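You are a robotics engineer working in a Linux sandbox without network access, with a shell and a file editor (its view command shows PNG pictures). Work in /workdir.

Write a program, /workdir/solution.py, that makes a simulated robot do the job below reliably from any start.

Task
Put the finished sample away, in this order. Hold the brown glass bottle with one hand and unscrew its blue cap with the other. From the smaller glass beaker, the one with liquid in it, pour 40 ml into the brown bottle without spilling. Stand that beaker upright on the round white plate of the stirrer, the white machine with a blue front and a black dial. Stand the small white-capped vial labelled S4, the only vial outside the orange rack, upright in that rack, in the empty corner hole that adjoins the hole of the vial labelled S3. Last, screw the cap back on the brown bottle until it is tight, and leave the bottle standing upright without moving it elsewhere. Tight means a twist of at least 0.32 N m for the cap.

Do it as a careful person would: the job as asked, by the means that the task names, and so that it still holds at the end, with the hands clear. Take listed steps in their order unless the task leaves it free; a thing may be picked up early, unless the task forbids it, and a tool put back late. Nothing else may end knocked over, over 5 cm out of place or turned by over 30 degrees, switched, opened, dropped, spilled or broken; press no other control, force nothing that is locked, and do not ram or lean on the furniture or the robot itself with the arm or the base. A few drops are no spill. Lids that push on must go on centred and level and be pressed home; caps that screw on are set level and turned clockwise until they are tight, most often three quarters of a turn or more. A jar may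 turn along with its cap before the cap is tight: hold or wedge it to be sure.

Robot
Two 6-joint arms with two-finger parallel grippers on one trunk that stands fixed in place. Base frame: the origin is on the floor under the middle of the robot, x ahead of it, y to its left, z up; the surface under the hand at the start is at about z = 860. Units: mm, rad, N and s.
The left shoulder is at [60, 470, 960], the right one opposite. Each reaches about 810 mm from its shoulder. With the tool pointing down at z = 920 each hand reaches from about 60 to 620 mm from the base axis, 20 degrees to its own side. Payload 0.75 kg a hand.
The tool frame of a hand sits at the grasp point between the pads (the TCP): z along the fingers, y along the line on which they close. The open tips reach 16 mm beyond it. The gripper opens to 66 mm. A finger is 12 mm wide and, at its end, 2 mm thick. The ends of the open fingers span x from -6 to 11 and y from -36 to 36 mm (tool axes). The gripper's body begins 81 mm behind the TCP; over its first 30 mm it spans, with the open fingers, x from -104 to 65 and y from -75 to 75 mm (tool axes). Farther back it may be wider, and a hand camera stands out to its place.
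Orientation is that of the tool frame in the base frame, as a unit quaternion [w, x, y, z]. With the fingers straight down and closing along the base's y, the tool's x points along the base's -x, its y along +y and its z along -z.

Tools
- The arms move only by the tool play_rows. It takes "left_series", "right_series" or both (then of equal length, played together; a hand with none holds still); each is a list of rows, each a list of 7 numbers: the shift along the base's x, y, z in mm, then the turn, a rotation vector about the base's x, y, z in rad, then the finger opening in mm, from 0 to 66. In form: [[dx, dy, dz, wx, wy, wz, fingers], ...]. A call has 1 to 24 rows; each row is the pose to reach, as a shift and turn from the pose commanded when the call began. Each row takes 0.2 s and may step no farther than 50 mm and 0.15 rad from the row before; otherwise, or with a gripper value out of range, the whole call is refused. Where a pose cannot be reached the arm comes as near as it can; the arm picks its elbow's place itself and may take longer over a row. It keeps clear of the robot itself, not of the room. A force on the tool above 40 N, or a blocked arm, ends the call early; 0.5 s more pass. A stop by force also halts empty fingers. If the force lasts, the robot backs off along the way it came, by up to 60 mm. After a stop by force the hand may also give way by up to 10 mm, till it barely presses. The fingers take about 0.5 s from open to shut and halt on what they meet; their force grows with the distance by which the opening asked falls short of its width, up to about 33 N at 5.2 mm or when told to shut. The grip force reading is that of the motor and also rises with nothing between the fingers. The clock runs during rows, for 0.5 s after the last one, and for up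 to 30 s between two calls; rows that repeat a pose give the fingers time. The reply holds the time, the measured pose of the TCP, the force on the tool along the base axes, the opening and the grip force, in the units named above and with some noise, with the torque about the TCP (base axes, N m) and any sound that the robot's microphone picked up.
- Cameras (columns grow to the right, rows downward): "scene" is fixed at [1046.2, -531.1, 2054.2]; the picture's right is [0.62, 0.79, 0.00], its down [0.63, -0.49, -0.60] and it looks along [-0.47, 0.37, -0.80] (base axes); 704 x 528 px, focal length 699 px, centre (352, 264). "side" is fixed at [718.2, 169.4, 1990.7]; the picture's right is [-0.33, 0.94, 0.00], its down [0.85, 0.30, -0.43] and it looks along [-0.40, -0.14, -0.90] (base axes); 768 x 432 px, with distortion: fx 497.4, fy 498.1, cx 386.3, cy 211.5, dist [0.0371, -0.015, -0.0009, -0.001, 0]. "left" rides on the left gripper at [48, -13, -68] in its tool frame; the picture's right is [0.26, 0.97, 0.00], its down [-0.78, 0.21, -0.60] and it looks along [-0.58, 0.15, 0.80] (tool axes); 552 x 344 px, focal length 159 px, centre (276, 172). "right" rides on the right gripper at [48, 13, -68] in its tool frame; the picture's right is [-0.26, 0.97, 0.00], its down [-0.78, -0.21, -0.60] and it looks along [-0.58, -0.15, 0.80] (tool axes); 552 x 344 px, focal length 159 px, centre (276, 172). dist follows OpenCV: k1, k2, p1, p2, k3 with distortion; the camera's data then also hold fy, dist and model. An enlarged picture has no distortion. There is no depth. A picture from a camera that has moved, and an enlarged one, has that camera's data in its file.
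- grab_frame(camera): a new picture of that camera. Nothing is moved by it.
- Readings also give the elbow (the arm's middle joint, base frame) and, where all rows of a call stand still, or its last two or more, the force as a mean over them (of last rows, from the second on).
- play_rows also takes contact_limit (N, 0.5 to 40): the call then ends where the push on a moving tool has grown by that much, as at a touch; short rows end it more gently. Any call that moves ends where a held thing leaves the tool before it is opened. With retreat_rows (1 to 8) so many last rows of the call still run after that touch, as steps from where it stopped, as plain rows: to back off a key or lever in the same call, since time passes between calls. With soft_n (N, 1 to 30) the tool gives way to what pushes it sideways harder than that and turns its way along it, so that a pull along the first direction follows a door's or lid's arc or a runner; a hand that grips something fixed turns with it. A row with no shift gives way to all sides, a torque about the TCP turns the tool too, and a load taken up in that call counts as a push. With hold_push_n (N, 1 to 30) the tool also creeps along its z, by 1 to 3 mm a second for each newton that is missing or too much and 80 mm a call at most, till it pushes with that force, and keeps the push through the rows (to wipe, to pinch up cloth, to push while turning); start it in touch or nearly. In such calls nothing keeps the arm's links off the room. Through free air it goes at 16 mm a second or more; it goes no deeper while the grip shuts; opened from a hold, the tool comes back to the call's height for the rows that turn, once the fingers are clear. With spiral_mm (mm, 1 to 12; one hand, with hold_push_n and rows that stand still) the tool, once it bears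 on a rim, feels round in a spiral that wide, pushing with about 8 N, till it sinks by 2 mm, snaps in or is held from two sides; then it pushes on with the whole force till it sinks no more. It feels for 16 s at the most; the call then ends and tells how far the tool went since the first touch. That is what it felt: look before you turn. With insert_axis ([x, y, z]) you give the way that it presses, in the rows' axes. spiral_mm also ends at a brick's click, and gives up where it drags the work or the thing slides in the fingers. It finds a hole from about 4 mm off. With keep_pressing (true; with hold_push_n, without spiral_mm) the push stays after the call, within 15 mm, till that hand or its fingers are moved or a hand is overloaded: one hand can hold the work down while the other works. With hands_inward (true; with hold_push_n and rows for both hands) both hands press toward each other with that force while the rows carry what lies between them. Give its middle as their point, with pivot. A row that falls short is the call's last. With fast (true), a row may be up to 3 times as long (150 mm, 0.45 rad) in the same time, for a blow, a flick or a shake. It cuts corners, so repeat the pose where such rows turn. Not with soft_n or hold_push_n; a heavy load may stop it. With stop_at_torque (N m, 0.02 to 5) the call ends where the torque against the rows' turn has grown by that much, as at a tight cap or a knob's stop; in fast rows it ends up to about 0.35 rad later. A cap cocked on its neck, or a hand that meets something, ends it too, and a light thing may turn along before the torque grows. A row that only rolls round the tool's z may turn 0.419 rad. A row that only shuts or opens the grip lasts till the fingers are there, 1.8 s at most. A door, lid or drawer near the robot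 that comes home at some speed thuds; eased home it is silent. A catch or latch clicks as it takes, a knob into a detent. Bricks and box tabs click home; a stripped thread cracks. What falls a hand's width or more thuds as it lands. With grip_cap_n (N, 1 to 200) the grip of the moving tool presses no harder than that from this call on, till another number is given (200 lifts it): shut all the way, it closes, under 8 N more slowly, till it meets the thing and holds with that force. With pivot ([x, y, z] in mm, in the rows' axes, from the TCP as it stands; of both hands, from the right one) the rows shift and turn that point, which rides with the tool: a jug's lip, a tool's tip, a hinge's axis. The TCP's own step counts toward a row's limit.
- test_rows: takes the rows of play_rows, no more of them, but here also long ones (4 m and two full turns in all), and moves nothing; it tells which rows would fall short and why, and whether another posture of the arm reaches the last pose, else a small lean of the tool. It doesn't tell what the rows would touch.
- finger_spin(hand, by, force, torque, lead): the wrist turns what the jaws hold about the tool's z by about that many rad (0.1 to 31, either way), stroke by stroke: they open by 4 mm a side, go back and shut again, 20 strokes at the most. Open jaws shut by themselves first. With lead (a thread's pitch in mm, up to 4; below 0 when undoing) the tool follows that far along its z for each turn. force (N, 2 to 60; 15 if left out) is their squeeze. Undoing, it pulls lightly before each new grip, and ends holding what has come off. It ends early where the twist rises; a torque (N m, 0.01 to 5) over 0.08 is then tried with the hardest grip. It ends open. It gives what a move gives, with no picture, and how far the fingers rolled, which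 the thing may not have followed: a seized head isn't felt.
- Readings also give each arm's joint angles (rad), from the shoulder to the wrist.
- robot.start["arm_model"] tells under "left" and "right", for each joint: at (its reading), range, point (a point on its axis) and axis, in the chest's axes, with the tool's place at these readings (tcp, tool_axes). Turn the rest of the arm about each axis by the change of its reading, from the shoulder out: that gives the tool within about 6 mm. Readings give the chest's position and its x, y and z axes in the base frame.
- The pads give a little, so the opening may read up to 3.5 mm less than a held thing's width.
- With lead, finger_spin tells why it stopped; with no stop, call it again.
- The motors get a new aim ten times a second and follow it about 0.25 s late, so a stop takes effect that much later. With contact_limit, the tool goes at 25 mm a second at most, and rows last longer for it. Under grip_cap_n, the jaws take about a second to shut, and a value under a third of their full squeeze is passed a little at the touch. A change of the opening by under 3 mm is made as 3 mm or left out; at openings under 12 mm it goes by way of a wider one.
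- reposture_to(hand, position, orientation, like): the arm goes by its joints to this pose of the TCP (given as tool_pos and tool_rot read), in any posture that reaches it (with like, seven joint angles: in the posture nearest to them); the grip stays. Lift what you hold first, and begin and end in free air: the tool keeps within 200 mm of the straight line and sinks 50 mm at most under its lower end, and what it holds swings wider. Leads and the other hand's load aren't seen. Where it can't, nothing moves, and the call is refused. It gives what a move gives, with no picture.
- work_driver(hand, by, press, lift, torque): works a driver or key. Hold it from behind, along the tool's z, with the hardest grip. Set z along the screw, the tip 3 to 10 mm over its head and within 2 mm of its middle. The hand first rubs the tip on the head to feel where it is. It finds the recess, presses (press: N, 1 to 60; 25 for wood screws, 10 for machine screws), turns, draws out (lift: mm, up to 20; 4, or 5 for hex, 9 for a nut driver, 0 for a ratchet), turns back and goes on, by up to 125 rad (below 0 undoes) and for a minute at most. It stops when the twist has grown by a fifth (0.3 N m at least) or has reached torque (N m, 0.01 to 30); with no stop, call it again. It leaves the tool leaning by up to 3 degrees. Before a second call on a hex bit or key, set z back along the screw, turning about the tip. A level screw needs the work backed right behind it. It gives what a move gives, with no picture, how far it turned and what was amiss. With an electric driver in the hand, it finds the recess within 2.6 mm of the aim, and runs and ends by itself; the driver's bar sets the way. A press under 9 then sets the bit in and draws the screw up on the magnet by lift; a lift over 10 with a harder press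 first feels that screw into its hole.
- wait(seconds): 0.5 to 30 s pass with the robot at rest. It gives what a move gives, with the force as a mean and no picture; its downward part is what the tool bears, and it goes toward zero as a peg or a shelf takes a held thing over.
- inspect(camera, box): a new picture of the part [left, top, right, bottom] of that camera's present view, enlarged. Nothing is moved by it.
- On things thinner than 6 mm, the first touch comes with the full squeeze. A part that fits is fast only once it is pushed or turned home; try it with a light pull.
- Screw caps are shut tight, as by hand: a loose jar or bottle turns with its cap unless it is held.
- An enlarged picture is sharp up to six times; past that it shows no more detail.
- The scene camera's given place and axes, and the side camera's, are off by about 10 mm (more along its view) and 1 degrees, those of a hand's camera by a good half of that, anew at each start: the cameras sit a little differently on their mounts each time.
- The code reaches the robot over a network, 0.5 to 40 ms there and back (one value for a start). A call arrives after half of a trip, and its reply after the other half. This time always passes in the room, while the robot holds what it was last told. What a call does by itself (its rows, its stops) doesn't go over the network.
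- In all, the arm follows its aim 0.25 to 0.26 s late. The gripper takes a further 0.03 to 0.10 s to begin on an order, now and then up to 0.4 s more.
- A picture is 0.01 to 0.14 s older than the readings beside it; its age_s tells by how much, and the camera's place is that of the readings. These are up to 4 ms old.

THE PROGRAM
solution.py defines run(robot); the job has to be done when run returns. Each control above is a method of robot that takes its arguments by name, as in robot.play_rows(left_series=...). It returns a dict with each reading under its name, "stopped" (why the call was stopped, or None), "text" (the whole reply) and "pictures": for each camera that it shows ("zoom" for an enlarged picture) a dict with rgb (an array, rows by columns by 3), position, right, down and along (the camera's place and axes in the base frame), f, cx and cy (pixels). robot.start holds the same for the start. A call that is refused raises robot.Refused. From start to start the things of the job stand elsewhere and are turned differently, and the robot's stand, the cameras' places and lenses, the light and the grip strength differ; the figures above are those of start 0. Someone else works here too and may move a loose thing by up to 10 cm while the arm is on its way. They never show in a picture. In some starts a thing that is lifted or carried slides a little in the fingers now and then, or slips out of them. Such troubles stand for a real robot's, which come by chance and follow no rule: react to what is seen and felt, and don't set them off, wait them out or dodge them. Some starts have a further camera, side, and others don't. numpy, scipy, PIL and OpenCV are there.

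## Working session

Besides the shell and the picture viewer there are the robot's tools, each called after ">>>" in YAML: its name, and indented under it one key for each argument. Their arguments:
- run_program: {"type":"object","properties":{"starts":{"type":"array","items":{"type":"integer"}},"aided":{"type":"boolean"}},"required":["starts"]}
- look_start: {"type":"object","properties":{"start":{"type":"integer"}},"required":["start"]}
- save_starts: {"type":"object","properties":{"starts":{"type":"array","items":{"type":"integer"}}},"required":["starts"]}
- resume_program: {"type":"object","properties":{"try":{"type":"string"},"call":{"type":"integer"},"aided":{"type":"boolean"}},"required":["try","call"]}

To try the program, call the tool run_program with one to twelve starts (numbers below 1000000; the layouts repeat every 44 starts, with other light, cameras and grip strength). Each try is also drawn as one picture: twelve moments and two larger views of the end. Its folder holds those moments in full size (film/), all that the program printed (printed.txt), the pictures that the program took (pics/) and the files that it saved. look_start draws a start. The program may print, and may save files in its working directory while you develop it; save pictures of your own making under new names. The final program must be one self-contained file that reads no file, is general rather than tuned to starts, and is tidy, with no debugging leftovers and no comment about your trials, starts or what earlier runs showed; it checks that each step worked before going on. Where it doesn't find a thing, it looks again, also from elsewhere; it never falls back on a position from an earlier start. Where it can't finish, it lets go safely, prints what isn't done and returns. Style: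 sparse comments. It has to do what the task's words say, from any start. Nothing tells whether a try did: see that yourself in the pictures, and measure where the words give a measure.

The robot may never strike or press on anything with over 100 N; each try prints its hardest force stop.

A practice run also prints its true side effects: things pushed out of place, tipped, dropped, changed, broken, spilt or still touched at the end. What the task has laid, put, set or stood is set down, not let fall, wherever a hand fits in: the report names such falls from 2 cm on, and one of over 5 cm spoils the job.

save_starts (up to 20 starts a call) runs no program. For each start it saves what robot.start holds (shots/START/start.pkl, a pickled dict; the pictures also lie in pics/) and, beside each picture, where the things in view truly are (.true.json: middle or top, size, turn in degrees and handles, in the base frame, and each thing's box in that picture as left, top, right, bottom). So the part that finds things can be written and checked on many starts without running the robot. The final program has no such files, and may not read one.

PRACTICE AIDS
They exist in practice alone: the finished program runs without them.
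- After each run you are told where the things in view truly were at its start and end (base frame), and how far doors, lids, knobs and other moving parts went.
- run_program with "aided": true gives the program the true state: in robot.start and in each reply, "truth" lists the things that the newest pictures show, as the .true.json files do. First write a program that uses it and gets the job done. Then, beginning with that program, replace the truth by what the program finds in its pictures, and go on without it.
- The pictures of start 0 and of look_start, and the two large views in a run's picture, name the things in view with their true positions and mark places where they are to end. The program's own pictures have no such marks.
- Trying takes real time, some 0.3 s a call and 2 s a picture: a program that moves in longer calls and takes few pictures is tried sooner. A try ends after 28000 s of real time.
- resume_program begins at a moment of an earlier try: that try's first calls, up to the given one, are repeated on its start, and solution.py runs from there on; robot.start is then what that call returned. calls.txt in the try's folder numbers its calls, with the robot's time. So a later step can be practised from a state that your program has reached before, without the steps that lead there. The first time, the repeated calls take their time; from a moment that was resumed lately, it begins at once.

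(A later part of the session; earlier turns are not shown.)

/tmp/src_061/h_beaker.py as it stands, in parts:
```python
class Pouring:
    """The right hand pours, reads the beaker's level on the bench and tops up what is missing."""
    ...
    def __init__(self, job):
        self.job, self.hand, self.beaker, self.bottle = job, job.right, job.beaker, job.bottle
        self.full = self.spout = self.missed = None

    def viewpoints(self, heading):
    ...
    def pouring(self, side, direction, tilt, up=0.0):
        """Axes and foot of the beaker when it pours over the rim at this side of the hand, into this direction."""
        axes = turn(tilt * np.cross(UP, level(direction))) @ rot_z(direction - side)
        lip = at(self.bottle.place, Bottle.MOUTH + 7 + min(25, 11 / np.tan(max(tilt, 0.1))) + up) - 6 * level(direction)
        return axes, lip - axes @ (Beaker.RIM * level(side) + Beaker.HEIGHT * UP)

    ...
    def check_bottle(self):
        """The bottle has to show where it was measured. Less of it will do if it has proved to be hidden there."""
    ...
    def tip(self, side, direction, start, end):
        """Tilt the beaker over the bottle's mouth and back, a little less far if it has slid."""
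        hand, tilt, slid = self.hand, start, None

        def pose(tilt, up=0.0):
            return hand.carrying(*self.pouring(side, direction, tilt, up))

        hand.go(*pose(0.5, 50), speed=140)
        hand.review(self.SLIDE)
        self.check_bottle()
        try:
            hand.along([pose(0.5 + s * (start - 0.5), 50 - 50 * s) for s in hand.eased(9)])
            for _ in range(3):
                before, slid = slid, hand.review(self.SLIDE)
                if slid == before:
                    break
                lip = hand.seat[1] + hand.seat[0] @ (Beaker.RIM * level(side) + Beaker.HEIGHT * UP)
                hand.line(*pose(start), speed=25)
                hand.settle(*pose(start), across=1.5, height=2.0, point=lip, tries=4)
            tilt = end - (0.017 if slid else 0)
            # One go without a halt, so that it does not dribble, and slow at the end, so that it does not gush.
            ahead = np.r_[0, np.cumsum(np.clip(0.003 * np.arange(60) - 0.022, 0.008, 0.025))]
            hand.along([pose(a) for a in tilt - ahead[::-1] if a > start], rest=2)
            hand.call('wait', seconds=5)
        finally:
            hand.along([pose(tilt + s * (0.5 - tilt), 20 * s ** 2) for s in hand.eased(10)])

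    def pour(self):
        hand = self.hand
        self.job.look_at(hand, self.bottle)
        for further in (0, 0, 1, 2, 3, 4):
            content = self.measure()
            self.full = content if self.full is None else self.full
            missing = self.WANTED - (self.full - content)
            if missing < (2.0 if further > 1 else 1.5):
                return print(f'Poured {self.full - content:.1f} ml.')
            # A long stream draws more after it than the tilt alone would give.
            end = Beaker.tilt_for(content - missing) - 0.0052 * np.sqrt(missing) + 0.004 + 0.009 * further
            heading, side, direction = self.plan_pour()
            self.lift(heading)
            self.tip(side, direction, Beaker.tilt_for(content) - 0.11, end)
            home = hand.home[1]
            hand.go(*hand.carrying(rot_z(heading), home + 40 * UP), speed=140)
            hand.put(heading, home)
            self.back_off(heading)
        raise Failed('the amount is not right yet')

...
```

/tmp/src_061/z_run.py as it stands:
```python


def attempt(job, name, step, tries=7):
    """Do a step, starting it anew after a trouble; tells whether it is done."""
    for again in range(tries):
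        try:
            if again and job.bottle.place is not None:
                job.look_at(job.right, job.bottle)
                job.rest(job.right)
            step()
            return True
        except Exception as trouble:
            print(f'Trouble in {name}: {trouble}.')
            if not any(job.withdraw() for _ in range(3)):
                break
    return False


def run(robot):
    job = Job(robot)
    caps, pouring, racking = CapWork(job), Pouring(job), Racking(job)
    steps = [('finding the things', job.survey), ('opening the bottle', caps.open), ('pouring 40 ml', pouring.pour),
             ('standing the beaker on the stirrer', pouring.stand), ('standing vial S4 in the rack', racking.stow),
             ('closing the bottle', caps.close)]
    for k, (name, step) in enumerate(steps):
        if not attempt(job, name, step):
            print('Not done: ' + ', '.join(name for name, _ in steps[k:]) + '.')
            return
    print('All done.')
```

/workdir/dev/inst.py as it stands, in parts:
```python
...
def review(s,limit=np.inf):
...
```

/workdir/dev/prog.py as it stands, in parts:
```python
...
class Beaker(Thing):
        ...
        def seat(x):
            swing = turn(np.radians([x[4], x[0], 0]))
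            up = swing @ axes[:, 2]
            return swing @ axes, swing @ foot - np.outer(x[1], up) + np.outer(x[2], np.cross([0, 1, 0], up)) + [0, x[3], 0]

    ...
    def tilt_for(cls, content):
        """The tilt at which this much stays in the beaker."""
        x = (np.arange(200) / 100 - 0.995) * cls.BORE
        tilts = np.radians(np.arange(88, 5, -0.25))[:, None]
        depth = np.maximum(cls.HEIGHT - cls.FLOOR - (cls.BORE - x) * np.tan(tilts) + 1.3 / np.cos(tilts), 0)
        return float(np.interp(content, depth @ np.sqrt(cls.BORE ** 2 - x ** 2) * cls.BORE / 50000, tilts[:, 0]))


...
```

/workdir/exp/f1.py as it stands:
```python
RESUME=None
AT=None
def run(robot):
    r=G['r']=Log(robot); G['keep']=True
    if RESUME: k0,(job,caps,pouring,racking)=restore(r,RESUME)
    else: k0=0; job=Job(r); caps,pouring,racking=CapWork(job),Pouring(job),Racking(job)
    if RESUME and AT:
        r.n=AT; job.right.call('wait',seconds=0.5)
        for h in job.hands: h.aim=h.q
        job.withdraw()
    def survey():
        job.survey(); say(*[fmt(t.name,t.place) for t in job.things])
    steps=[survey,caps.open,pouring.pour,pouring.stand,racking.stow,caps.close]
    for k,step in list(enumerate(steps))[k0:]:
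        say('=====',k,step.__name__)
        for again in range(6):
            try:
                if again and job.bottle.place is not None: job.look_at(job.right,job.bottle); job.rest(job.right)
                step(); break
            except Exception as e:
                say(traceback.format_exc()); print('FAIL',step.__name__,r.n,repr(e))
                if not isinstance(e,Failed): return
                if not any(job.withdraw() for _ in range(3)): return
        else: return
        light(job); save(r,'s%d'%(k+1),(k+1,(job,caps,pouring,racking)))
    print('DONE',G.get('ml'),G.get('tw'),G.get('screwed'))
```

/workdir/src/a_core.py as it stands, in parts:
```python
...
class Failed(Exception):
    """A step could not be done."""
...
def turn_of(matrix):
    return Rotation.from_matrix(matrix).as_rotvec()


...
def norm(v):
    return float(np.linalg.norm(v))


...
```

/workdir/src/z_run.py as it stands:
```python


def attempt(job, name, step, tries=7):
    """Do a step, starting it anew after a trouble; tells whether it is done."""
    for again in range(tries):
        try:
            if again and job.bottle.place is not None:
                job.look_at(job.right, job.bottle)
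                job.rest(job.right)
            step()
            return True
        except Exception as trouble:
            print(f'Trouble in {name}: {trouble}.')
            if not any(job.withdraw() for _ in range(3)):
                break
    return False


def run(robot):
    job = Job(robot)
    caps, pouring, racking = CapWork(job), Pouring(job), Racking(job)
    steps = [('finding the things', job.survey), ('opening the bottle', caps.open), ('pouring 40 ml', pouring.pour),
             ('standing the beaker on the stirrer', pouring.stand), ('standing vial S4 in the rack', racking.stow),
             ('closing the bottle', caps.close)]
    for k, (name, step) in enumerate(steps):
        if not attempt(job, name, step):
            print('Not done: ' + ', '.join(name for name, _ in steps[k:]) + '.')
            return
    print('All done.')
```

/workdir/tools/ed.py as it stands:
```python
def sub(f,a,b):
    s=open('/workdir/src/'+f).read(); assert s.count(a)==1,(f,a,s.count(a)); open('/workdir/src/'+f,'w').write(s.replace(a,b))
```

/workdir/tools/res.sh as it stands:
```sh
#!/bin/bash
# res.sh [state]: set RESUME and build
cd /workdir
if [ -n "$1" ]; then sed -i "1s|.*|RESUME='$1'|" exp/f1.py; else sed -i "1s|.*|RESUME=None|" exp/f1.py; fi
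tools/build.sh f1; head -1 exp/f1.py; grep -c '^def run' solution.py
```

View /workdir/v/a.png

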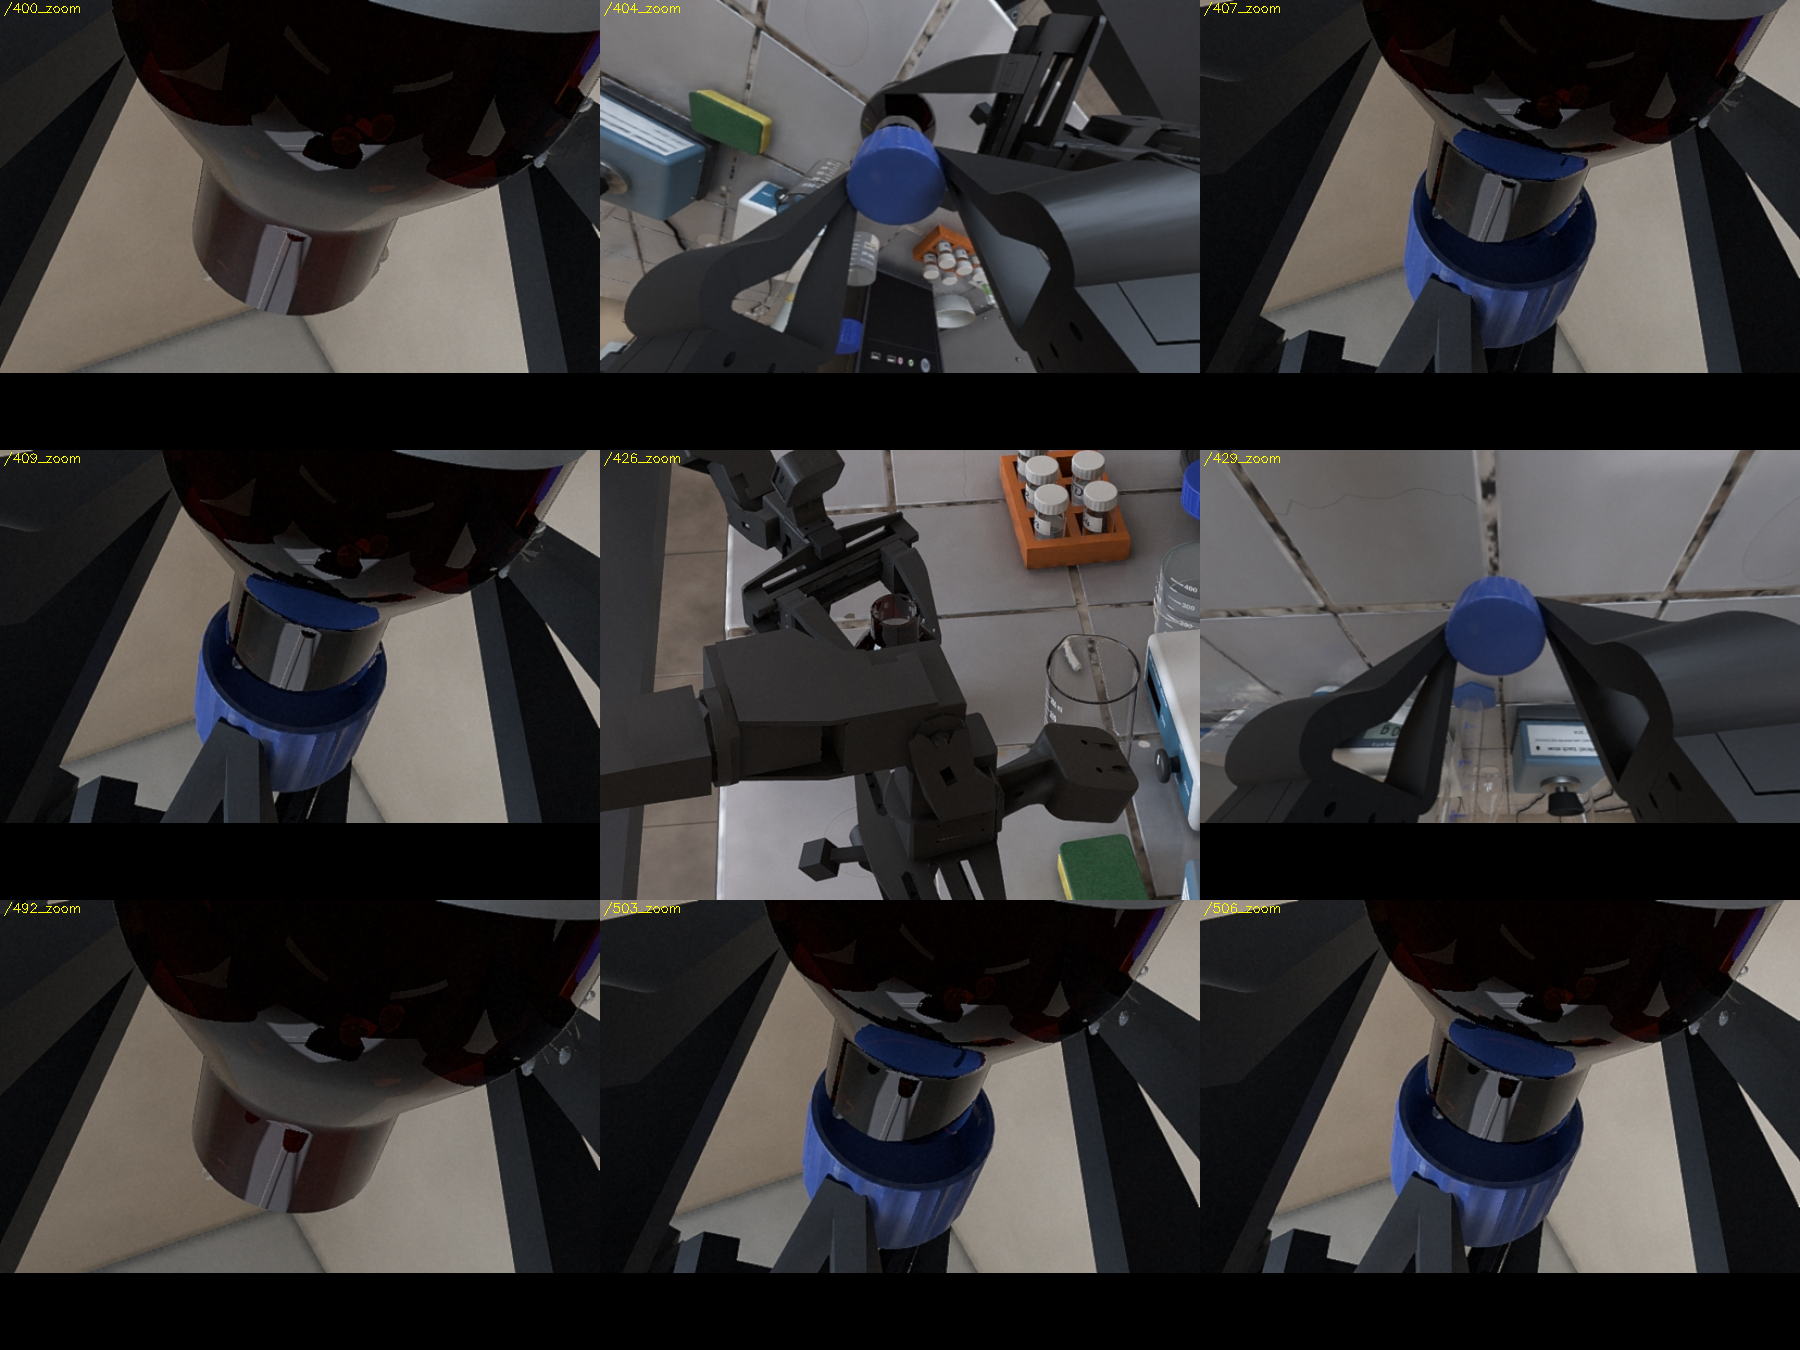

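```bash
cd /workdir; PYTHONPATH=tools python3 - <<'E'
from ed import sub
sub('h_beaker.py', '''        """Tilt the beaker over the bottle's mouth and back, a little less far if it has slid."""''', '''        """Tilt the beaker over the bottle's mouth and back."""''')
sub('h_beaker.py', """            tilt = end - (0.017 if slid else 0)
""", """            # A turn in the fingers is known only roughly, and too little can be topped up.
            if slid:
                end -= np.clip(norm(turn_of(hand.seat[0] @ hand.first_seat[0].T)), 0.02, 0.08)
            tilt = max(end, start + 0.01)
""")
sub('h_beaker.py', """        self.full = self.spout = self.missed = None
""", """        self.full = self.poured = self.spout = self.missed = None
""")
sub('h_beaker.py', """            missing = self.WANTED - (self.full - content)
            if missing < (2.0 if further > 1 else 1.5):
                return print(f'Poured {self.full - content:.1f} ml.')
""", """            self.poured = self.full - content
            missing = self.WANTED - self.poured
            if missing < (2.0 if further > 1 else 1.5):
                return print(f'Poured {self.poured:.1f} ml.')
""")
sub('z_run.py', """    print('All done.')""", """    excess = pouring.poured - Pouring.WANTED
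    print('All done.' if excess < 3 else f'Not done as asked: {excess:.1f} ml too much went into the bottle.')""")
E
sed -n 95,150p src/h_beaker.py
```

```text
        bottle = self.bottle
        shown = 0.12 if self.missed is not None and apart(self.missed, bottle.place) < 4 else 0.0
        for look in (self.hand.look, self.job.bench.zoom):
            place, _, share = fit([look(bottle.middle(), bottle.size())], bottle.BODY, bottle.place, reaches=(8, 4, 2, 1.3))
            if apart(place, bottle.place) < 7:
                shown += max(0, share[0] - 0.12)
            if shown > 0.2:
                return
        self.missed = bottle.place
        raise Failed('the bottle is not seen under the beaker')

    def tip(self, side, direction, start, end):
        """Tilt the beaker over the bottle's mouth and back."""
        hand, tilt, slid = self.hand, start, None

        def pose(tilt, up=0.0):
            return hand.carrying(*self.pouring(side, direction, tilt, up))

        hand.go(*pose(0.5, 50), speed=140)
        hand.review(self.SLIDE)
        self.check_bottle()
        try:
            hand.along([pose(0.5 + s * (start - 0.5), 50 - 50 * s) for s in hand.eased(9)])
            for _ in range(3):
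                before, slid = slid, hand.review(self.SLIDE)
                if slid == before:
                    break
                lip = hand.seat[1] + hand.seat[0] @ (Beaker.RIM * level(side) + Beaker.HEIGHT * UP)
                hand.line(*pose(start), speed=25)
                hand.settle(*pose(start), across=1.5, height=2.0, point=lip, tries=4)
            # A turn in the fingers is known only roughly, and too little can be topped up.
            if slid:
                end -= np.clip(norm(turn_of(hand.seat[0] @ hand.first_seat[0].T)), 0.02, 0.08)
            tilt = max(end, start + 0.01)
            # One go without a halt, so that it does not dribble, and slow at the end, so that it does not gush.
            ahead = np.r_[0, np.cumsum(np.clip(0.003 * np.arange(60) - 0.022, 0.008, 0.025))]
            hand.along([pose(a) for a in tilt - ahead[::-1] if a > start], rest=2)
            hand.call('wait', seconds=5)
        finally:
            hand.along([pose(tilt + s * (0.5 - tilt), 20 * s ** 2) for s in hand.eased(10)])

    def pour(self):
        hand = self.hand
        self.job.look_at(hand, self.bottle)
        for further in (0, 0, 1, 2, 3, 4):
            content = self.measure()
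            self.full = content if self.full is None else self.full
            self.poured = self.full - content
            missing = self.WANTED - self.poured
            if missing < (2.0 if further > 1 else 1.5):
                return print(f'Poured {self.poured:.1f} ml.')
            # A long stream draws more after it than the tilt alone would give.
            end = Beaker.tilt_for(content - missing) - 0.0052 * np.sqrt(missing) + 0.004 + 0.009 * further
            heading, side, direction = self.plan_pour()
            self.lift(heading)
            self.tip(side, direction, Beaker.tilt_for(content) - 0.11, end)
```

```bash
cd /workdir; PYTHONPATH=tools python3 - <<'E'
from ed import sub
sub('h_beaker.py', """            if slid:
                end -= np.clip(norm(turn_of(hand.seat[0] @ hand.first_seat[0].T)), 0.02, 0.08)
            tilt = max(end, start + 0.01)
""", """            doubt = np.clip(norm(turn_of(hand.seat[0] @ hand.first_seat[0].T)), 0.02, 0.08) if slid else 0
            tilt = end - doubt
""")
sub('h_beaker.py', """        self.full = self.poured = self.spout = self.missed = None
""", """        self.before = self.spout = self.missed = None
        self.poured = 0.0
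""")
sub('h_beaker.py', """            self.full = content if self.full is None else self.full
            self.poured = self.full - content
            missing = self.WANTED - self.poured
            if missing < (2.0 if further > 1 else 1.5):
                return print(f'Poured {self.poured:.1f} ml.')
""", """            if self.before is not None:
                self.poured, self.before = self.poured + self.before - content, None
            missing = self.WANTED - self.poured
            if missing < (2.0 if further > 1 else 1.5):
                return print(f'Poured {self.poured:.1f} ml.')
            if content < missing:
                raise Failed('too little is left in the beaker')
""")
sub('h_beaker.py', """            self.tip(side, direction, Beaker.tilt_for(content) - 0.11, end)
""", """            self.tip(side, direction, content, end)
""")
sub('h_beaker.py', """    def tip(self, side, direction, start, end):
        \"\"\"Tilt the beaker over the bottle's mouth and back.\"\"\"
        hand, tilt, slid = self.hand, start, None
""", """    def tip(self, side, direction, content, end):
        \"\"\"Tilt the beaker over the bottle's mouth as far as end, and back.\"\"\"
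        hand, slid = self.hand, None
        tilt = start = Beaker.tilt_for(content) - 0.11
""")
sub('h_beaker.py', """        self.check_bottle()
        try:
""", """        self.check_bottle()
        self.before = content
        try:
""")
sub('h_beaker.py', """                before, slid = slid, hand.review(self.SLIDE)
                if slid == before:
""", """                last, slid = slid, hand.review(self.SLIDE)
                if slid == last:
""")
E
grep -n "full" src/*.py dev/inst.py exp/f1.py | grep -v np.full; sed -n 105,165p src/h_beaker.py; tools/res.sh
```

```text
src/a_core.py:299:        """Shares of a way that takes this many rows at full speed, with a soft start and stop."""
src/d_things.py:105:        """The middle of the mouth, seen from close under it. So near, the neck shows its full width."""
        raise Failed('the bottle is not seen under the beaker')

    def tip(self, side, direction, content, end):
        """Tilt the beaker over the bottle's mouth as far as end, and back."""
        hand, slid = self.hand, None
        tilt = start = Beaker.tilt_for(content) - 0.11

        def pose(tilt, up=0.0):
            return hand.carrying(*self.pouring(side, direction, tilt, up))

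        hand.go(*pose(0.5, 50), speed=140)
        hand.review(self.SLIDE)
        self.check_bottle()
        self.before = content
        try:
            hand.along([pose(0.5 + s * (start - 0.5), 50 - 50 * s) for s in hand.eased(9)])
            for _ in range(3):
                last, slid = slid, hand.review(self.SLIDE)
                if slid == last:
                    break
                lip = hand.seat[1] + hand.seat[0] @ (Beaker.RIM * level(side) + Beaker.HEIGHT * UP)
                hand.line(*pose(start), speed=25)
                hand.settle(*pose(start), across=1.5, height=2.0, point=lip, tries=4)
            # A turn in the fingers is known only roughly, and too little can be topped up.
            doubt = np.clip(norm(turn_of(hand.seat[0] @ hand.first_seat[0].T)), 0.02, 0.08) if slid else 0
            tilt = end - doubt
            # One go without a halt, so that it does not dribble, and slow at the end, so that it does not gush.
            ahead = np.r_[0, np.cumsum(np.clip(0.003 * np.arange(60) - 0.022, 0.008, 0.025))]
            hand.along([pose(a) for a in tilt - ahead[::-1] if a > start], rest=2)
            hand.call('wait', seconds=5)
        finally:
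            hand.along([pose(tilt + s * (0.5 - tilt), 20 * s ** 2) for s in hand.eased(10)])

    def pour(self):
        hand = self.hand
        self.job.look_at(hand, self.bottle)
        for further in (0, 0, 1, 2, 3, 4):
            content = self.measure()
            if self.before is not None:
                self.poured, self.before = self.poured + self.before - content, None
            missing = self.WANTED - self.poured
            if missing < (2.0 if further > 1 else 1.5):
                return print(f'Poured {self.poured:.1f} ml.')
            if content < missing:
                raise Failed('too little is left in the beaker')
            # A long stream draws more after it than the tilt alone would give.
            end = Beaker.tilt_for(content - missing) - 0.0052 * np.sqrt(missing) + 0.004 + 0.009 * further
            heading, side, direction = self.plan_pour()
            self.lift(heading)
            self.tip(side, direction, content, end)
            home = hand.home[1]
            hand.go(*hand.carrying(rot_z(heading), home + 40 * UP), speed=140)
            hand.put(heading, home)
            self.back_off(heading)
        raise Failed('the amount is not right yet')

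    def carry_to_plate(self):
        hand, job, plate = self.hand, self.job, self.job.plate
        job.look_at(hand, plate)
        job.inspect(hand, self.beaker, self.plan_look)
        home = self.beaker.place
RESUME=None
1
```

>>> run_program:
  starts: [207,208,209,210,211,212,213,214,215,216,217,218]
  aided: true

```text
start 207: the program ran to its end; ended at 1015 s after 575 calls; force stops 0; side effects: none; picture: runs/063_start207/film.png
truly, at the start (base frame, mm): lab bottle middle [471.0, -73.0, 928.0], turned -95.0 degrees; small beaker middle [437.0, -286.0, 896.0], turned 69.0 degrees; stirrer plate top [700.0, -220.0, 930.0], turned -90.0 degrees; sample vial middle [400.0, 0.0, 888.0], turned -90.0 degrees; vial rack back third hole top [583.0, 34.0, 864.0], turned -87.0 degrees; cap middle [471.0, -73.0, 989.0], turned -95.0 degrees; fluorescence detector zero key middle [601.0, 540.0, 992.0], slid to -0.0 (shut 0.0, open 1.0); fluorescence detector ex key middle [600.0, 560.0, 999.0], slid to -0.0 (shut 0.0, open 1.0); fluorescence detector digit three key middle [600.0, 577.0, 999.0], slid to -0.0 (shut 0.0, open 1.0); fluorescence detector em key middle [600.0, 560.0, 984.0], slid to -0.0 (shut 0.0, open 1.0); fluorescence detector digit six key middle [600.0, 577.0, 984.0], slid to -0.0 (shut 0.0, open 1.0); fluorescence detector ce key middle [600.0, 560.0, 968.0], slid to -0.0 (shut 0.0, open 1.0); fluorescence detector read key middle [601.0, 540.0, 961.0], slid to -0.0 (shut 0.0, open 1.0); fluorescence detector digit nine key middle [600.0, 577.0, 968.0], slid to -0.0 (shut 0.0, open 1.0); vial cap middle [400.0, 0.0, 914.0], turned -90.0 degrees; fluorescence detector ok key middle [600.0, 568.0, 953.0], slid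 to -0.0 (shut 0.0, open 1.0)
truly, at the end (base frame, mm): lab bottle middle [469.0, -71.0, 928.0], turned -96.0 degrees; small beaker middle [699.0, -221.0, 966.0], turned 69.0 degrees; stirrer plate top [700.0, -220.0, 930.0], turned -90.0 degrees; sample vial middle [584.0, 33.0, 892.0], turned -76.0 degrees; vial rack back third hole top [583.0, 34.0, 864.0], turned -87.0 degrees; measuring cylinder middle [540.0, -540.0, 985.0], turned -90.0 degrees; fluorescence detector zero key middle [601.0, 540.0, 992.0], slid to -0.0 (shut 0.0, open 1.0); fluorescence detector ex key middle [600.0, 560.0, 999.0], slid to -0.0 (shut 0.0, open 1.0); fluorescence detector digit three key middle [600.0, 577.0, 999.0], slid to -0.0 (shut 0.0, open 1.0); fluorescence detector em key middle [600.0, 560.0, 984.0], slid to -0.0 (shut 0.0, open 1.0); fluorescence detector read key middle [601.0, 540.0, 961.0], slid to -0.0 (shut 0.0, open 1.0); fluorescence detector digit six key middle [600.0, 577.0, 984.0], slid to -0.0 (shut 0.0, open 1.0); fluorescence detector ce key middle [600.0, 560.0, 968.0], slid to -0.0 (shut 0.0, open 1.0); sponge middle [525.0, -350.0, 873.0]; fluorescence detector digit nine key middle [600.0, 577.0, 968.0], slid to -0.0 (shut 0.0, open 1.0); fluorescence detector ok key middle [600.0, 568.0, 953.0], slid to -0.0 (shut 0.0, open 1.0)
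truly, parts that move: fluorescence detector zero key slides from 0 (shut) to 1 (open) mm: -0 at the start, -0 to -0 on the way, -0 at the end; fluorescence detector ex key slides from 0 (shut) to 1 (open) mm: -0 at the start, -0 to -0 on the way, -0 at the end; fluorescence detector digit three key slides from 0 (shut) to 1 (open) mm: -0 at the start, -0 to -0 on the way, -0 at the end; fluorescence detector em key slides from 0 (shut) to 1 (open) mm: -0 at the start, -0 to -0 on the way, -0 at the end; fluorescence detector digit six key slides from 0 (shut) to 1 (open) mm: -0 at the start, -0 to -0 on the way, -0 at the end; fluorescence detector ce key slides from 0 (shut) to 1 (open) mm: -0 at the start, -0 to -0 on the way, -0 at the end; fluorescence detector read key slides from 0 (shut) to 1 (open) mm: -0 at the start, -0 to -0 on the way, -0 at the end; fluorescence detector digit nine key slides from 0 (shut) to 1 (open) mm: -0 at the start, -0 to -0 on the way, -0 at the end
FAIL pour 211 Failed('the right hand is held up')
Poured 42.2 ml.
FAIL stand 320 Failed('the small beaker has slid in the fingers')
DONE [58.1, 23.3, 16.0] 0.79 7.9

start 208: the program ran to its end; ended at 1044 s after 596 calls; force stops 0; side effects: none; picture: runs/063_start208/film.png
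truly, at the start (base frame, mm): lab bottle middle [409.0, -59.0, 928.0], turned 59.0 degrees; small beaker middle [377.0, -263.0, 896.0], turned 173.0 degrees; stirrer plate top [700.0, -170.0, 930.0], turned -90.0 degrees; sample vial middle [400.0, 50.0, 888.0], turned -90.0 degrees; vial rack back third hole top [583.0, 84.0, 864.0], turned -87.0 degrees; cap middle [409.0, -59.0, 989.0], turned 59.0 degrees; fluorescence detector zero key middle [601.0, 590.0, 992.0], slid to -0.0 (shut 0.0, open 1.0); vial cap middle [400.0, 50.0, 914.0], turned -90.0 degrees; fluorescence detector read key middle [601.0, 590.0, 961.0], slid to -0.0 (shut 0.0, open 1.0); fluorescence detector ok key middle [600.0, 618.0, 953.0], slid to -0.0 (shut 0.0, open 1.0); cell lid middle [694.0, 461.0, 1059.0], turned to -0.0 degrees (shut 0.0, open 120.0); glass syringe middle [537.0, 324.0, 865.0], turned 86.0 degrees; medium beaker middle [535.0, -160.0, 907.0], turned -70.0 degrees; sealed reference cell middle [608.0, 339.0, 891.0], turned -94.0 degrees; sealed reference cell middle [606.0, 313.0, 891.0], turned -94.0 degrees; syringe plunger middle [531.0, 246.0, 865.0], slid to -0.0 (shut 0.0, open 60.0)
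truly, at the end (base frame, mm): lab bottle middle [404.0, -57.0, 928.0], turned 60.0 degrees; small beaker middle [701.0, -170.0, 966.0], turned 164.0 degrees; stirrer plate top [700.0, -170.0, 930.0], turned -90.0 degrees; sample vial middle [585.0, 82.0, 892.0], turned -77.0 degrees; vial rack back third hole top [583.0, 84.0, 864.0], turned -87.0 degrees; measuring cylinder middle [540.0, -490.0, 985.0], turned -90.0 degrees; fluorescence detector zero key middle [601.0, 590.0, 992.0], slid to -0.0 (shut 0.0, open 1.0); sponge middle [525.0, -300.0, 873.0]; mixer cup middle [630.0, -380.0, 951.0], slid to -0.0 (shut 0.0, open 4.0); fluorescence detector read key middle [601.0, 590.0, 961.0], slid to -0.0 (shut 0.0, open 1.0); glass syringe middle [537.0, 324.0, 865.0], turned 86.0 degrees; cell lid middle [694.0, 461.0, 1059.0], turned to -0.0 degrees (shut 0.0, open 120.0); fluorescence detector ok key middle [600.0, 618.0, 953.0], slid to -0.0 (shut 0.0, open 1.0); weighing dish middle [538.0, -585.0, 871.0], turned -90.0 degrees; jar lid middle [535.0, -670.0, 929.0], turned -100.0 degrees; sealed reference cell middle [608.0, 339.0, 891.0], turned -94.0 degrees
truly, parts that move: fluorescence detector zero key slides from 0 (shut) to 1 (open) mm: -0 at the start, -0 to -0 on the way, -0 at the end; fluorescence detector read key slides from 0 (shut) to 1 (open) mm: -0 at the start, -0 to -0 on the way, -0 at the end; fluorescence detector ok key slides from 0 (shut) to 1 (open) mm: -0 at the start, -0 to -0 on the way, -0 at the end; cell lid turns from 0 (shut) to 120 (open) degrees: -0 at the start, -0 to -0 on the way, -0 at the end; syringe plunger slides from 0 (shut) to 60 (open) mm: -0 at the start, -0 to -0 on the way, -0 at the end; mixer cup slides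 from 0 (shut) to 4 (open) mm: -0 at the start, -0 to -0 on the way, -0 at the end; stirrer dial turns from 0 (shut) to 180 (open) degrees: 0 at the start, 0 to 0 on the way, 0 at the end; spare eject button slides from 0 (shut) to 2 (open) mm: -0 at the start, -0 to -0 on the way, -0 at the end
FAIL pour 215 Failed('the right hand is held up')
Poured 39.0 ml.
FAIL stow 388 Failed('the vial S4 has slid in the fingers')
DONE [54.8, 17.0, 15.8] 0.97 8.7

start 209: the program ran to its end; ended at 886 s after 529 calls; force stops 0; side effects: none; picture: runs/063_start209/film.png
truly, at the start (base frame, mm): lab bottle middle [367.0, -64.0, 928.0], turned -47.0 degrees; small beaker middle [418.0, -192.0, 896.0], turned -49.0 degrees; stirrer plate top [700.0, -120.0, 930.0], turned -90.0 degrees; sample vial middle [400.0, 100.0, 888.0], turned -90.0 degrees; vial rack back third hole top [583.0, 134.0, 864.0], turned -87.0 degrees; measuring cylinder middle [540.0, -440.0, 985.0], turned -90.0 degrees; jar lid middle [535.0, -620.0, 929.0], turned -100.0 degrees; weighing dish middle [538.0, -535.0, 871.0], turned -90.0 degrees; fluorescence detector zero key middle [601.0, 641.0, 992.0], slid to -0.0 (shut 0.0, open 1.0); salt jar middle [535.0, -620.0, 896.0], turned -100.0 degrees; glass syringe middle [537.0, 374.0, 865.0], turned 86.0 degrees; fluorescence detector read key middle [601.0, 641.0, 961.0], slid to -0.0 (shut 0.0, open 1.0); cell lid middle [694.0, 511.0, 1059.0], turned to -0.0 degrees (shut 0.0, open 120.0); fluorescence detector ok key middle [600.0, 669.0, 953.0], slid to -0.0 (shut 0.0, open 1.0); mixer cup middle [630.0, -330.0, 951.0], slid to -0.0 (shut 0.0, open 4.0); syringe plunger middle [531.0, 296.0, 865.0], slid to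 -0.0 (shut 0.0, open 60.0)
truly, at the end (base frame, mm): lab bottle middle [364.0, -62.0, 928.0], turned -45.0 degrees; small beaker middle [698.0, -119.0, 966.0], turned -57.0 degrees; stirrer plate top [700.0, -120.0, 930.0], turned -90.0 degrees; sample vial middle [585.0, 132.0, 892.0], turned -76.0 degrees; vial rack back third hole top [583.0, 134.0, 864.0], turned -87.0 degrees; measuring cylinder middle [540.0, -440.0, 985.0], turned -90.0 degrees; jar lid middle [535.0, -620.0, 929.0], turned -100.0 degrees; glass syringe middle [537.0, 374.0, 865.0], turned 86.0 degrees; weighing dish middle [538.0, -535.0, 871.0], turned -90.0 degrees; syringe plunger middle [531.0, 296.0, 865.0], slid to -0.0 (shut 0.0, open 60.0); mixer cup middle [630.0, -330.0, 951.0], slid to -0.0 (shut 0.0, open 4.0); vial cap middle [537.0, 216.0, 918.0], turned -100.0 degrees; salt jar middle [535.0, -620.0, 896.0], turned -100.0 degrees; fluorescence detector zero key middle [601.0, 641.0, 992.0], slid to -0.0 (shut 0.0, open 1.0); sealed reference cell middle [608.0, 389.0, 891.0], turned -94.0 degrees; sponge middle [525.0, -250.0, 873.0]
truly, parts that move: fluorescence detector zero key slides from 0 (shut) to 1 (open) mm: -0 at the start, -0 to -0 on the way, -0 at the end; fluorescence detector read key slides from 0 (shut) to 1 (open) mm: -0 at the start, -0 to -0 on the way, -0 at the end; cell lid turns from 0 (shut) to 120 (open) degrees: -0 at the start, -0 to -0 on the way, -0 at the end; fluorescence detector ok key slides from 0 (shut) to 1 (open) mm: -0 at the start, -0 to -0 on the way, -0 at the end; mixer cup slides from 0 (shut) to 4 (open) mm: -0 at the start, -0 to -0 on the way, -0 at the end; syringe plunger slides from 0 (shut) to 60 (open) mm: -0 at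 the start, -0 to -0 on the way, -0 at the end; stirrer dial turns from 0 (shut) to 180 (open) degrees: 0 at the start, 0 to 0 on the way, 0 at the end; spare eject button slides from 0 (shut) to 2 (open) mm: -0 at the start, -0 to -0 on the way, -0 at the end
Poured 40.2 ml.
FAIL stow 349 Failed('the vial S4 has slid in the fingers')
DONE [57.1, 19.0, 16.9] 0.92 7.8

start 210: the program ran to its end; ended at 802 s after 449 calls; force stops 0; side effects: none; picture: runs/063_start210/film.png
truly, at the start (base frame, mm): lab bottle middle [393.0, -78.0, 928.0], turned -54.0 degrees; small beaker middle [416.0, -184.0, 896.0], turned -71.0 degrees; stirrer plate top [700.0, -120.0, 930.0], turned -90.0 degrees; sample vial middle [400.0, 100.0, 888.0], turned -90.0 degrees; vial rack back third hole top [583.0, 134.0, 864.0], turned -87.0 degrees; cap middle [393.0, -78.0, 989.0], turned -54.0 degrees; fluorescence detector zero key middle [601.0, 641.0, 992.0], slid to -0.0 (shut 0.0, open 1.0); glass syringe middle [537.0, 374.0, 865.0], turned 86.0 degrees; fluorescence detector read key middle [601.0, 641.0, 961.0], slid to -0.0 (shut 0.0, open 1.0); vial cap middle [400.0, 100.0, 914.0], turned -90.0 degrees; cell lid middle [694.0, 511.0, 1059.0], turned to -0.0 degrees (shut 0.0, open 120.0); fluorescence detector ok key middle [600.0, 669.0, 953.0], slid to -0.0 (shut 0.0, open 1.0); syringe plunger middle [531.0, 296.0, 865.0], slid to -0.0 (shut 0.0, open 60.0); medium beaker middle [535.0, -110.0, 907.0], turned -70.0 degrees; sealed reference cell middle [608.0, 389.0, 891.0], turned -94.0 degrees; sealed reference cell middle [606.0, 363.0, 891.0], turned -94.0 degrees
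truly, at the end (base frame, mm): lab bottle middle [389.0, -75.0, 928.0], turned -58.0 degrees; small beaker middle [700.0, -116.0, 966.0], turned -78.0 degrees; stirrer plate top [700.0, -120.0, 930.0], turned -90.0 degrees; sample vial middle [585.0, 133.0, 892.0], turned -75.0 degrees; vial rack back third hole top [583.0, 134.0, 864.0], turned -87.0 degrees; measuring cylinder middle [540.0, -440.0, 985.0], turned -90.0 degrees; jar lid middle [535.0, -620.0, 929.0], turned -100.0 degrees; glass syringe middle [537.0, 374.0, 865.0], turned 86.0 degrees; weighing dish middle [538.0, -535.0, 871.0], turned -90.0 degrees; syringe plunger middle [531.0, 296.0, 865.0], slid to -0.0 (shut 0.0, open 60.0); vial cap middle [537.0, 216.0, 918.0], turned -100.0 degrees; mixer cup middle [630.0, -330.0, 951.0], slid to -0.0 (shut 0.0, open 4.0); sealed reference cell middle [608.0, 389.0, 891.0], turned -94.0 degrees; fluorescence detector zero key middle [601.0, 641.0, 992.0], slid to -0.0 (shut 0.0, open 1.0); salt jar middle [535.0, -620.0, 896.0], turned -100.0 degrees; sealed reference cell middle [606.0, 363.0, 891.0], turned -94.0 degrees
truly, parts that move: fluorescence detector zero key slides from 0 (shut) to 1 (open) mm: -0 at the start, -0 to -0 on the way, -0 at the end; fluorescence detector read key slides from 0 (shut) to 1 (open) mm: -0 at the start, -0 to -0 on the way, -0 at the end; cell lid turns from 0 (shut) to 120 (open) degrees: -0 at the start, -0 to -0 on the way, -0 at the end; fluorescence detector ok key slides from 0 (shut) to 1 (open) mm: -0 at the start, -0 to -0 on the way, -0 at the end; syringe plunger slides from 0 (shut) to 60 (open) mm: -0 at the start, -0 to -0 on the way, -0 at the end; mixer cup slides from 0 (shut) to 4 (open) mm: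 -0 at the start, -0 to -0 on the way, -0 at the end; tare key slides from 0 (shut) to 2 (open) mm: -0 at the start, -0 to -0 on the way, -0 at the end; stirrer dial turns from 0 (shut) to 180 (open) degrees: 0 at the start, 0 to 0 on the way, 0 at the end
Poured 39.8 ml.
DONE [54.7, 14.9] 0.95 7.8

start 211: the program ran to its end; ended at 724 s after 415 calls; force stops 0; side effects: none; picture: runs/063_start211/film.png
truly, at the start (base frame, mm): lab bottle middle [369.0, -206.0, 928.0], turned 151.0 degrees; small beaker middle [320.0, -325.0, 896.0], turned 167.0 degrees; stirrer plate top [650.0, -270.0, 930.0], turned -90.0 degrees; sample vial middle [350.0, -50.0, 888.0], turned -90.0 degrees; vial rack back third hole top [533.0, -16.0, 864.0], turned -87.0 degrees; cap middle [369.0, -206.0, 989.0], turned 151.0 degrees; fluorescence detector ex key middle [550.0, 510.0, 999.0], slid to -0.0 (shut 0.0, open 1.0); fluorescence detector digit three key middle [550.0, 527.0, 999.0], slid to -0.0 (shut 0.0, open 1.0); fluorescence detector zero key middle [551.0, 490.0, 992.0], slid to -0.0 (shut 0.0, open 1.0); fluorescence detector read key middle [551.0, 490.0, 961.0], slid to -0.0 (shut 0.0, open 1.0); fluorescence detector ok key middle [550.0, 518.0, 953.0], slid to -0.0 (shut 0.0, open 1.0); medium beaker middle [485.0, -260.0, 907.0], turned -70.0 degrees; cell lid middle [644.0, 361.0, 1059.0], turned to -0.0 degrees (shut 0.0, open 120.0); vial cap middle [350.0, -50.0, 914.0], turned -90.0 degrees; bottle cap middle [600.0, -145.0, 1023.0], turned -90.0 degrees; sponge middle [475.0, -400.0, 873.0]
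truly, at the end (base frame, mm): lab bottle middle [371.0, -203.0, 928.0], turned 152.0 degrees; small beaker middle [651.0, -270.0, 966.0], turned 157.0 degrees; stirrer plate top [650.0, -270.0, 930.0], turned -90.0 degrees; sample vial middle [535.0, -17.0, 892.0], turned -75.0 degrees; vial rack back third hole top [533.0, -15.0, 864.0], turned -87.0 degrees; cap middle [371.0, -203.0, 989.0], turned -49.0 degrees; fluorescence detector ex key middle [550.0, 510.0, 999.0], slid to -0.0 (shut 0.0, open 1.0); fluorescence detector zero key middle [551.0, 490.0, 992.0], slid to -0.0 (shut 0.0, open 1.0); fluorescence detector digit three key middle [550.0, 527.0, 999.0], slid to -0.0 (shut 0.0, open 1.0); measuring cylinder middle [490.0, -590.0, 985.0], turned -90.0 degrees; fluorescence detector read key middle [551.0, 490.0, 961.0], slid to -0.0 (shut 0.0, open 1.0); fluorescence detector ok key middle [550.0, 518.0, 953.0], slid to -0.0 (shut 0.0, open 1.0); sponge middle [475.0, -400.0, 873.0]; mixer cup middle [580.0, -480.0, 951.0], slid to -0.0 (shut 0.0, open 4.0); medium beaker middle [485.0, -260.0, 907.0], turned -70.0 degrees; cell lid middle [644.0, 361.0, 1059.0], turned to -0.0 degrees (shut 0.0, open 120.0)
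truly, parts that move: fluorescence detector ex key slides from 0 (shut) to 1 (open) mm: -0 at the start, -0 to -0 on the way, -0 at the end; fluorescence detector digit three key slides from 0 (shut) to 1 (open) mm: -0 at the start, -0 to -0 on the way, -0 at the end; fluorescence detector zero key slides from 0 (shut) to 1 (open) mm: -0 at the start, -0 to -0 on the way, -0 at the end; fluorescence detector read key slides from 0 (shut) to 1 (open) mm: -0 at the start, -0 to -0 on the way, -0 at the end; fluorescence detector ok key slides from 0 (shut) to 1 (open) mm: -0 at the start, -0 to -0 on the way, -0 at the end; cell lid turns from 0 (shut) to 120 (open) degrees: -0 at the start, -0 to -0 on the way, -0 at the end; mixer cup slides from 0 (shut) to 4 (open) mm: -0 at the start, -0 to -0 on the way, -0 at the end; stirrer dial turns from 0 (shut) to 180 (open) degrees: 0 at the start, 0 to 0 on the way, 0 at the end
Poured 38.9 ml.
DONE [56.0, 17.1] 0.81 10.2

start 212: the program ran to its end; ended at 773 s after 462 calls; force stops 0; side effects: none; picture: runs/063_start212/film.png
truly, at the start (base frame, mm): lab bottle middle [342.0, -143.0, 928.0], turned 50.0 degrees; small beaker middle [313.0, -295.0, 896.0], turned 21.0 degrees; stirrer plate top [650.0, -220.0, 930.0], turned -90.0 degrees; sample vial middle [350.0, 0.0, 888.0], turned -90.0 degrees; vial rack back third hole top [533.0, 34.0, 864.0], turned -87.0 degrees; cap middle [342.0, -143.0, 989.0], turned 50.0 degrees; fluorescence detector zero key middle [551.0, 540.0, 992.0], slid to -0.0 (shut 0.0, open 1.0); fluorescence detector read key middle [551.0, 540.0, 961.0], slid to -0.0 (shut 0.0, open 1.0); fluorescence detector ok key middle [550.0, 568.0, 953.0],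 slid to -0.0 (shut 0.0, open 1.0); medium beaker middle [485.0, -210.0, 907.0], turned -70.0 degrees; cell lid middle [644.0, 411.0, 1059.0], turned to -0.0 degrees (shut 0.0, open 120.0); sponge middle [475.0, -350.0, 873.0]; stirrer dial middle [536.0, -259.0, 894.0], turned to 0.0 degrees (shut 0.0, open 180.0); bottle cap middle [600.0, -95.0, 1023.0], turned -90.0 degrees; mixer cup middle [580.0, -430.0, 951.0], slid to -0.0 (shut 0.0, open 4.0); measuring cylinder middle [490.0, -540.0, 985.0], turned -90.0 degrees
truly, at the end (base frame, mm): lab bottle middle [340.0, -142.0, 928.0], turned 54.0 degrees; small beaker middle [649.0, -220.0, 966.0], turned 7.0 degrees; stirrer plate top [650.0, -220.0, 930.0], turned -90.0 degrees; sample vial middle [535.0, 33.0, 892.0], turned -75.0 degrees; vial rack back third hole top [533.0, 35.0, 864.0], turned -87.0 degrees; measuring cylinder middle [490.0, -540.0, 985.0], turned -90.0 degrees; fluorescence detector zero key middle [551.0, 540.0, 992.0], slid to -0.0 (shut 0.0, open 1.0); fluorescence detector read key middle [551.0, 540.0, 961.0], slid to -0.0 (shut 0.0, open 1.0); cap middle [340.0, -142.0, 989.0], turned 4.0 degrees; sponge middle [475.0, -350.0, 873.0]; mixer cup middle [580.0, -430.0, 951.0], slid to -0.0 (shut 0.0, open 4.0); fluorescence detector ok key middle [550.0, 568.0, 953.0], slid to -0.0 (shut 0.0, open 1.0); cell lid middle [644.0, 411.0, 1059.0], turned to -0.0 degrees (shut 0.0, open 120.0); vortex mixer middle [580.0, -430.0, 899.0], turned -95.0 degrees; medium beaker middle [485.0, -210.0, 907.0], turned -70.0 degrees; stirrer dial middle [536.0, -259.0, 894.0], turned to 0.0 degrees (shut 0.0, open 180.0)
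truly, parts that move: fluorescence detector zero key slides from 0 (shut) to 1 (open) mm: -0 at the start, -0 to -0 on the way, -0 at the end; fluorescence detector read key slides from 0 (shut) to 1 (open) mm: -0 at the start, -0 to -0 on the way, -0 at the end; fluorescence detector ok key slides from 0 (shut) to 1 (open) mm: -0 at the start, -0 to -0 on the way, -0 at the end; cell lid turns from 0 (shut) to 120 (open) degrees: -0 at the start, -0 to -0 on the way, -0 at the end; stirrer dial turns from 0 (shut) to 180 (open) degrees: 0 at the start, 0 to 0 on the way, 0 at the end; mixer cup slides from 0 (shut) to 4 (open) mm: -0 at the start, -0 to -0 on the way, -0 at the end; spare eject button slides from 0 (shut) to 2 (open) mm: -0 at the start, -0 to -0 on the way, -0 at the end; spare computer power button slides from 0 (shut) to 2 (open) mm: -0 at the start, -0 to -0 on the way, -0 at the end
Poured 38.5 ml.
DONE [55.9, 18.9, 17.4] 1.12 7.6

start 213: the program ran to its end; ended at 730 s after 426 calls; force stops 0; side effects: none; picture: runs/063_start213/film.png
truly, at the start (base frame, mm): lab bottle middle [348.0, -92.0, 928.0], turned 3.0 degrees; small beaker middle [436.0, -285.0, 896.0], turned 29.0 degrees; stirrer plate top [700.0, -220.0, 930.0], turned -90.0 degrees; sample vial middle [400.0, 0.0, 888.0], turned -90.0 degrees; vial rack back third hole top [583.0, 34.0, 864.0], turned -87.0 degrees; cap middle [348.0, -92.0, 989.0], turned 3.0 degrees; fluorescence detector zero key middle [601.0, 540.0, 992.0], slid to -0.0 (shut 0.0, open 1.0); fluorescence detector read key middle [601.0, 540.0, 961.0], slid to -0.0 (shut 0.0, open 1.0); vial cap middle [400.0, 0.0, 914.0], turned -90.0 degrees; fluorescence detector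 ok key middle [600.0, 568.0, 953.0], slid to -0.0 (shut 0.0, open 1.0); medium beaker middle [535.0, -210.0, 907.0], turned -70.0 degrees; cell lid middle [694.0, 411.0, 1059.0], turned to -0.0 degrees (shut 0.0, open 120.0); bottle cap middle [650.0, -95.0, 1023.0], turned -90.0 degrees; sponge middle [525.0, -350.0, 873.0]; glass syringe middle [537.0, 274.0, 865.0], turned 86.0 degrees; stirrer dial middle [586.0, -259.0, 894.0], turned to 0.0 degrees (shut 0.0, open 180.0)
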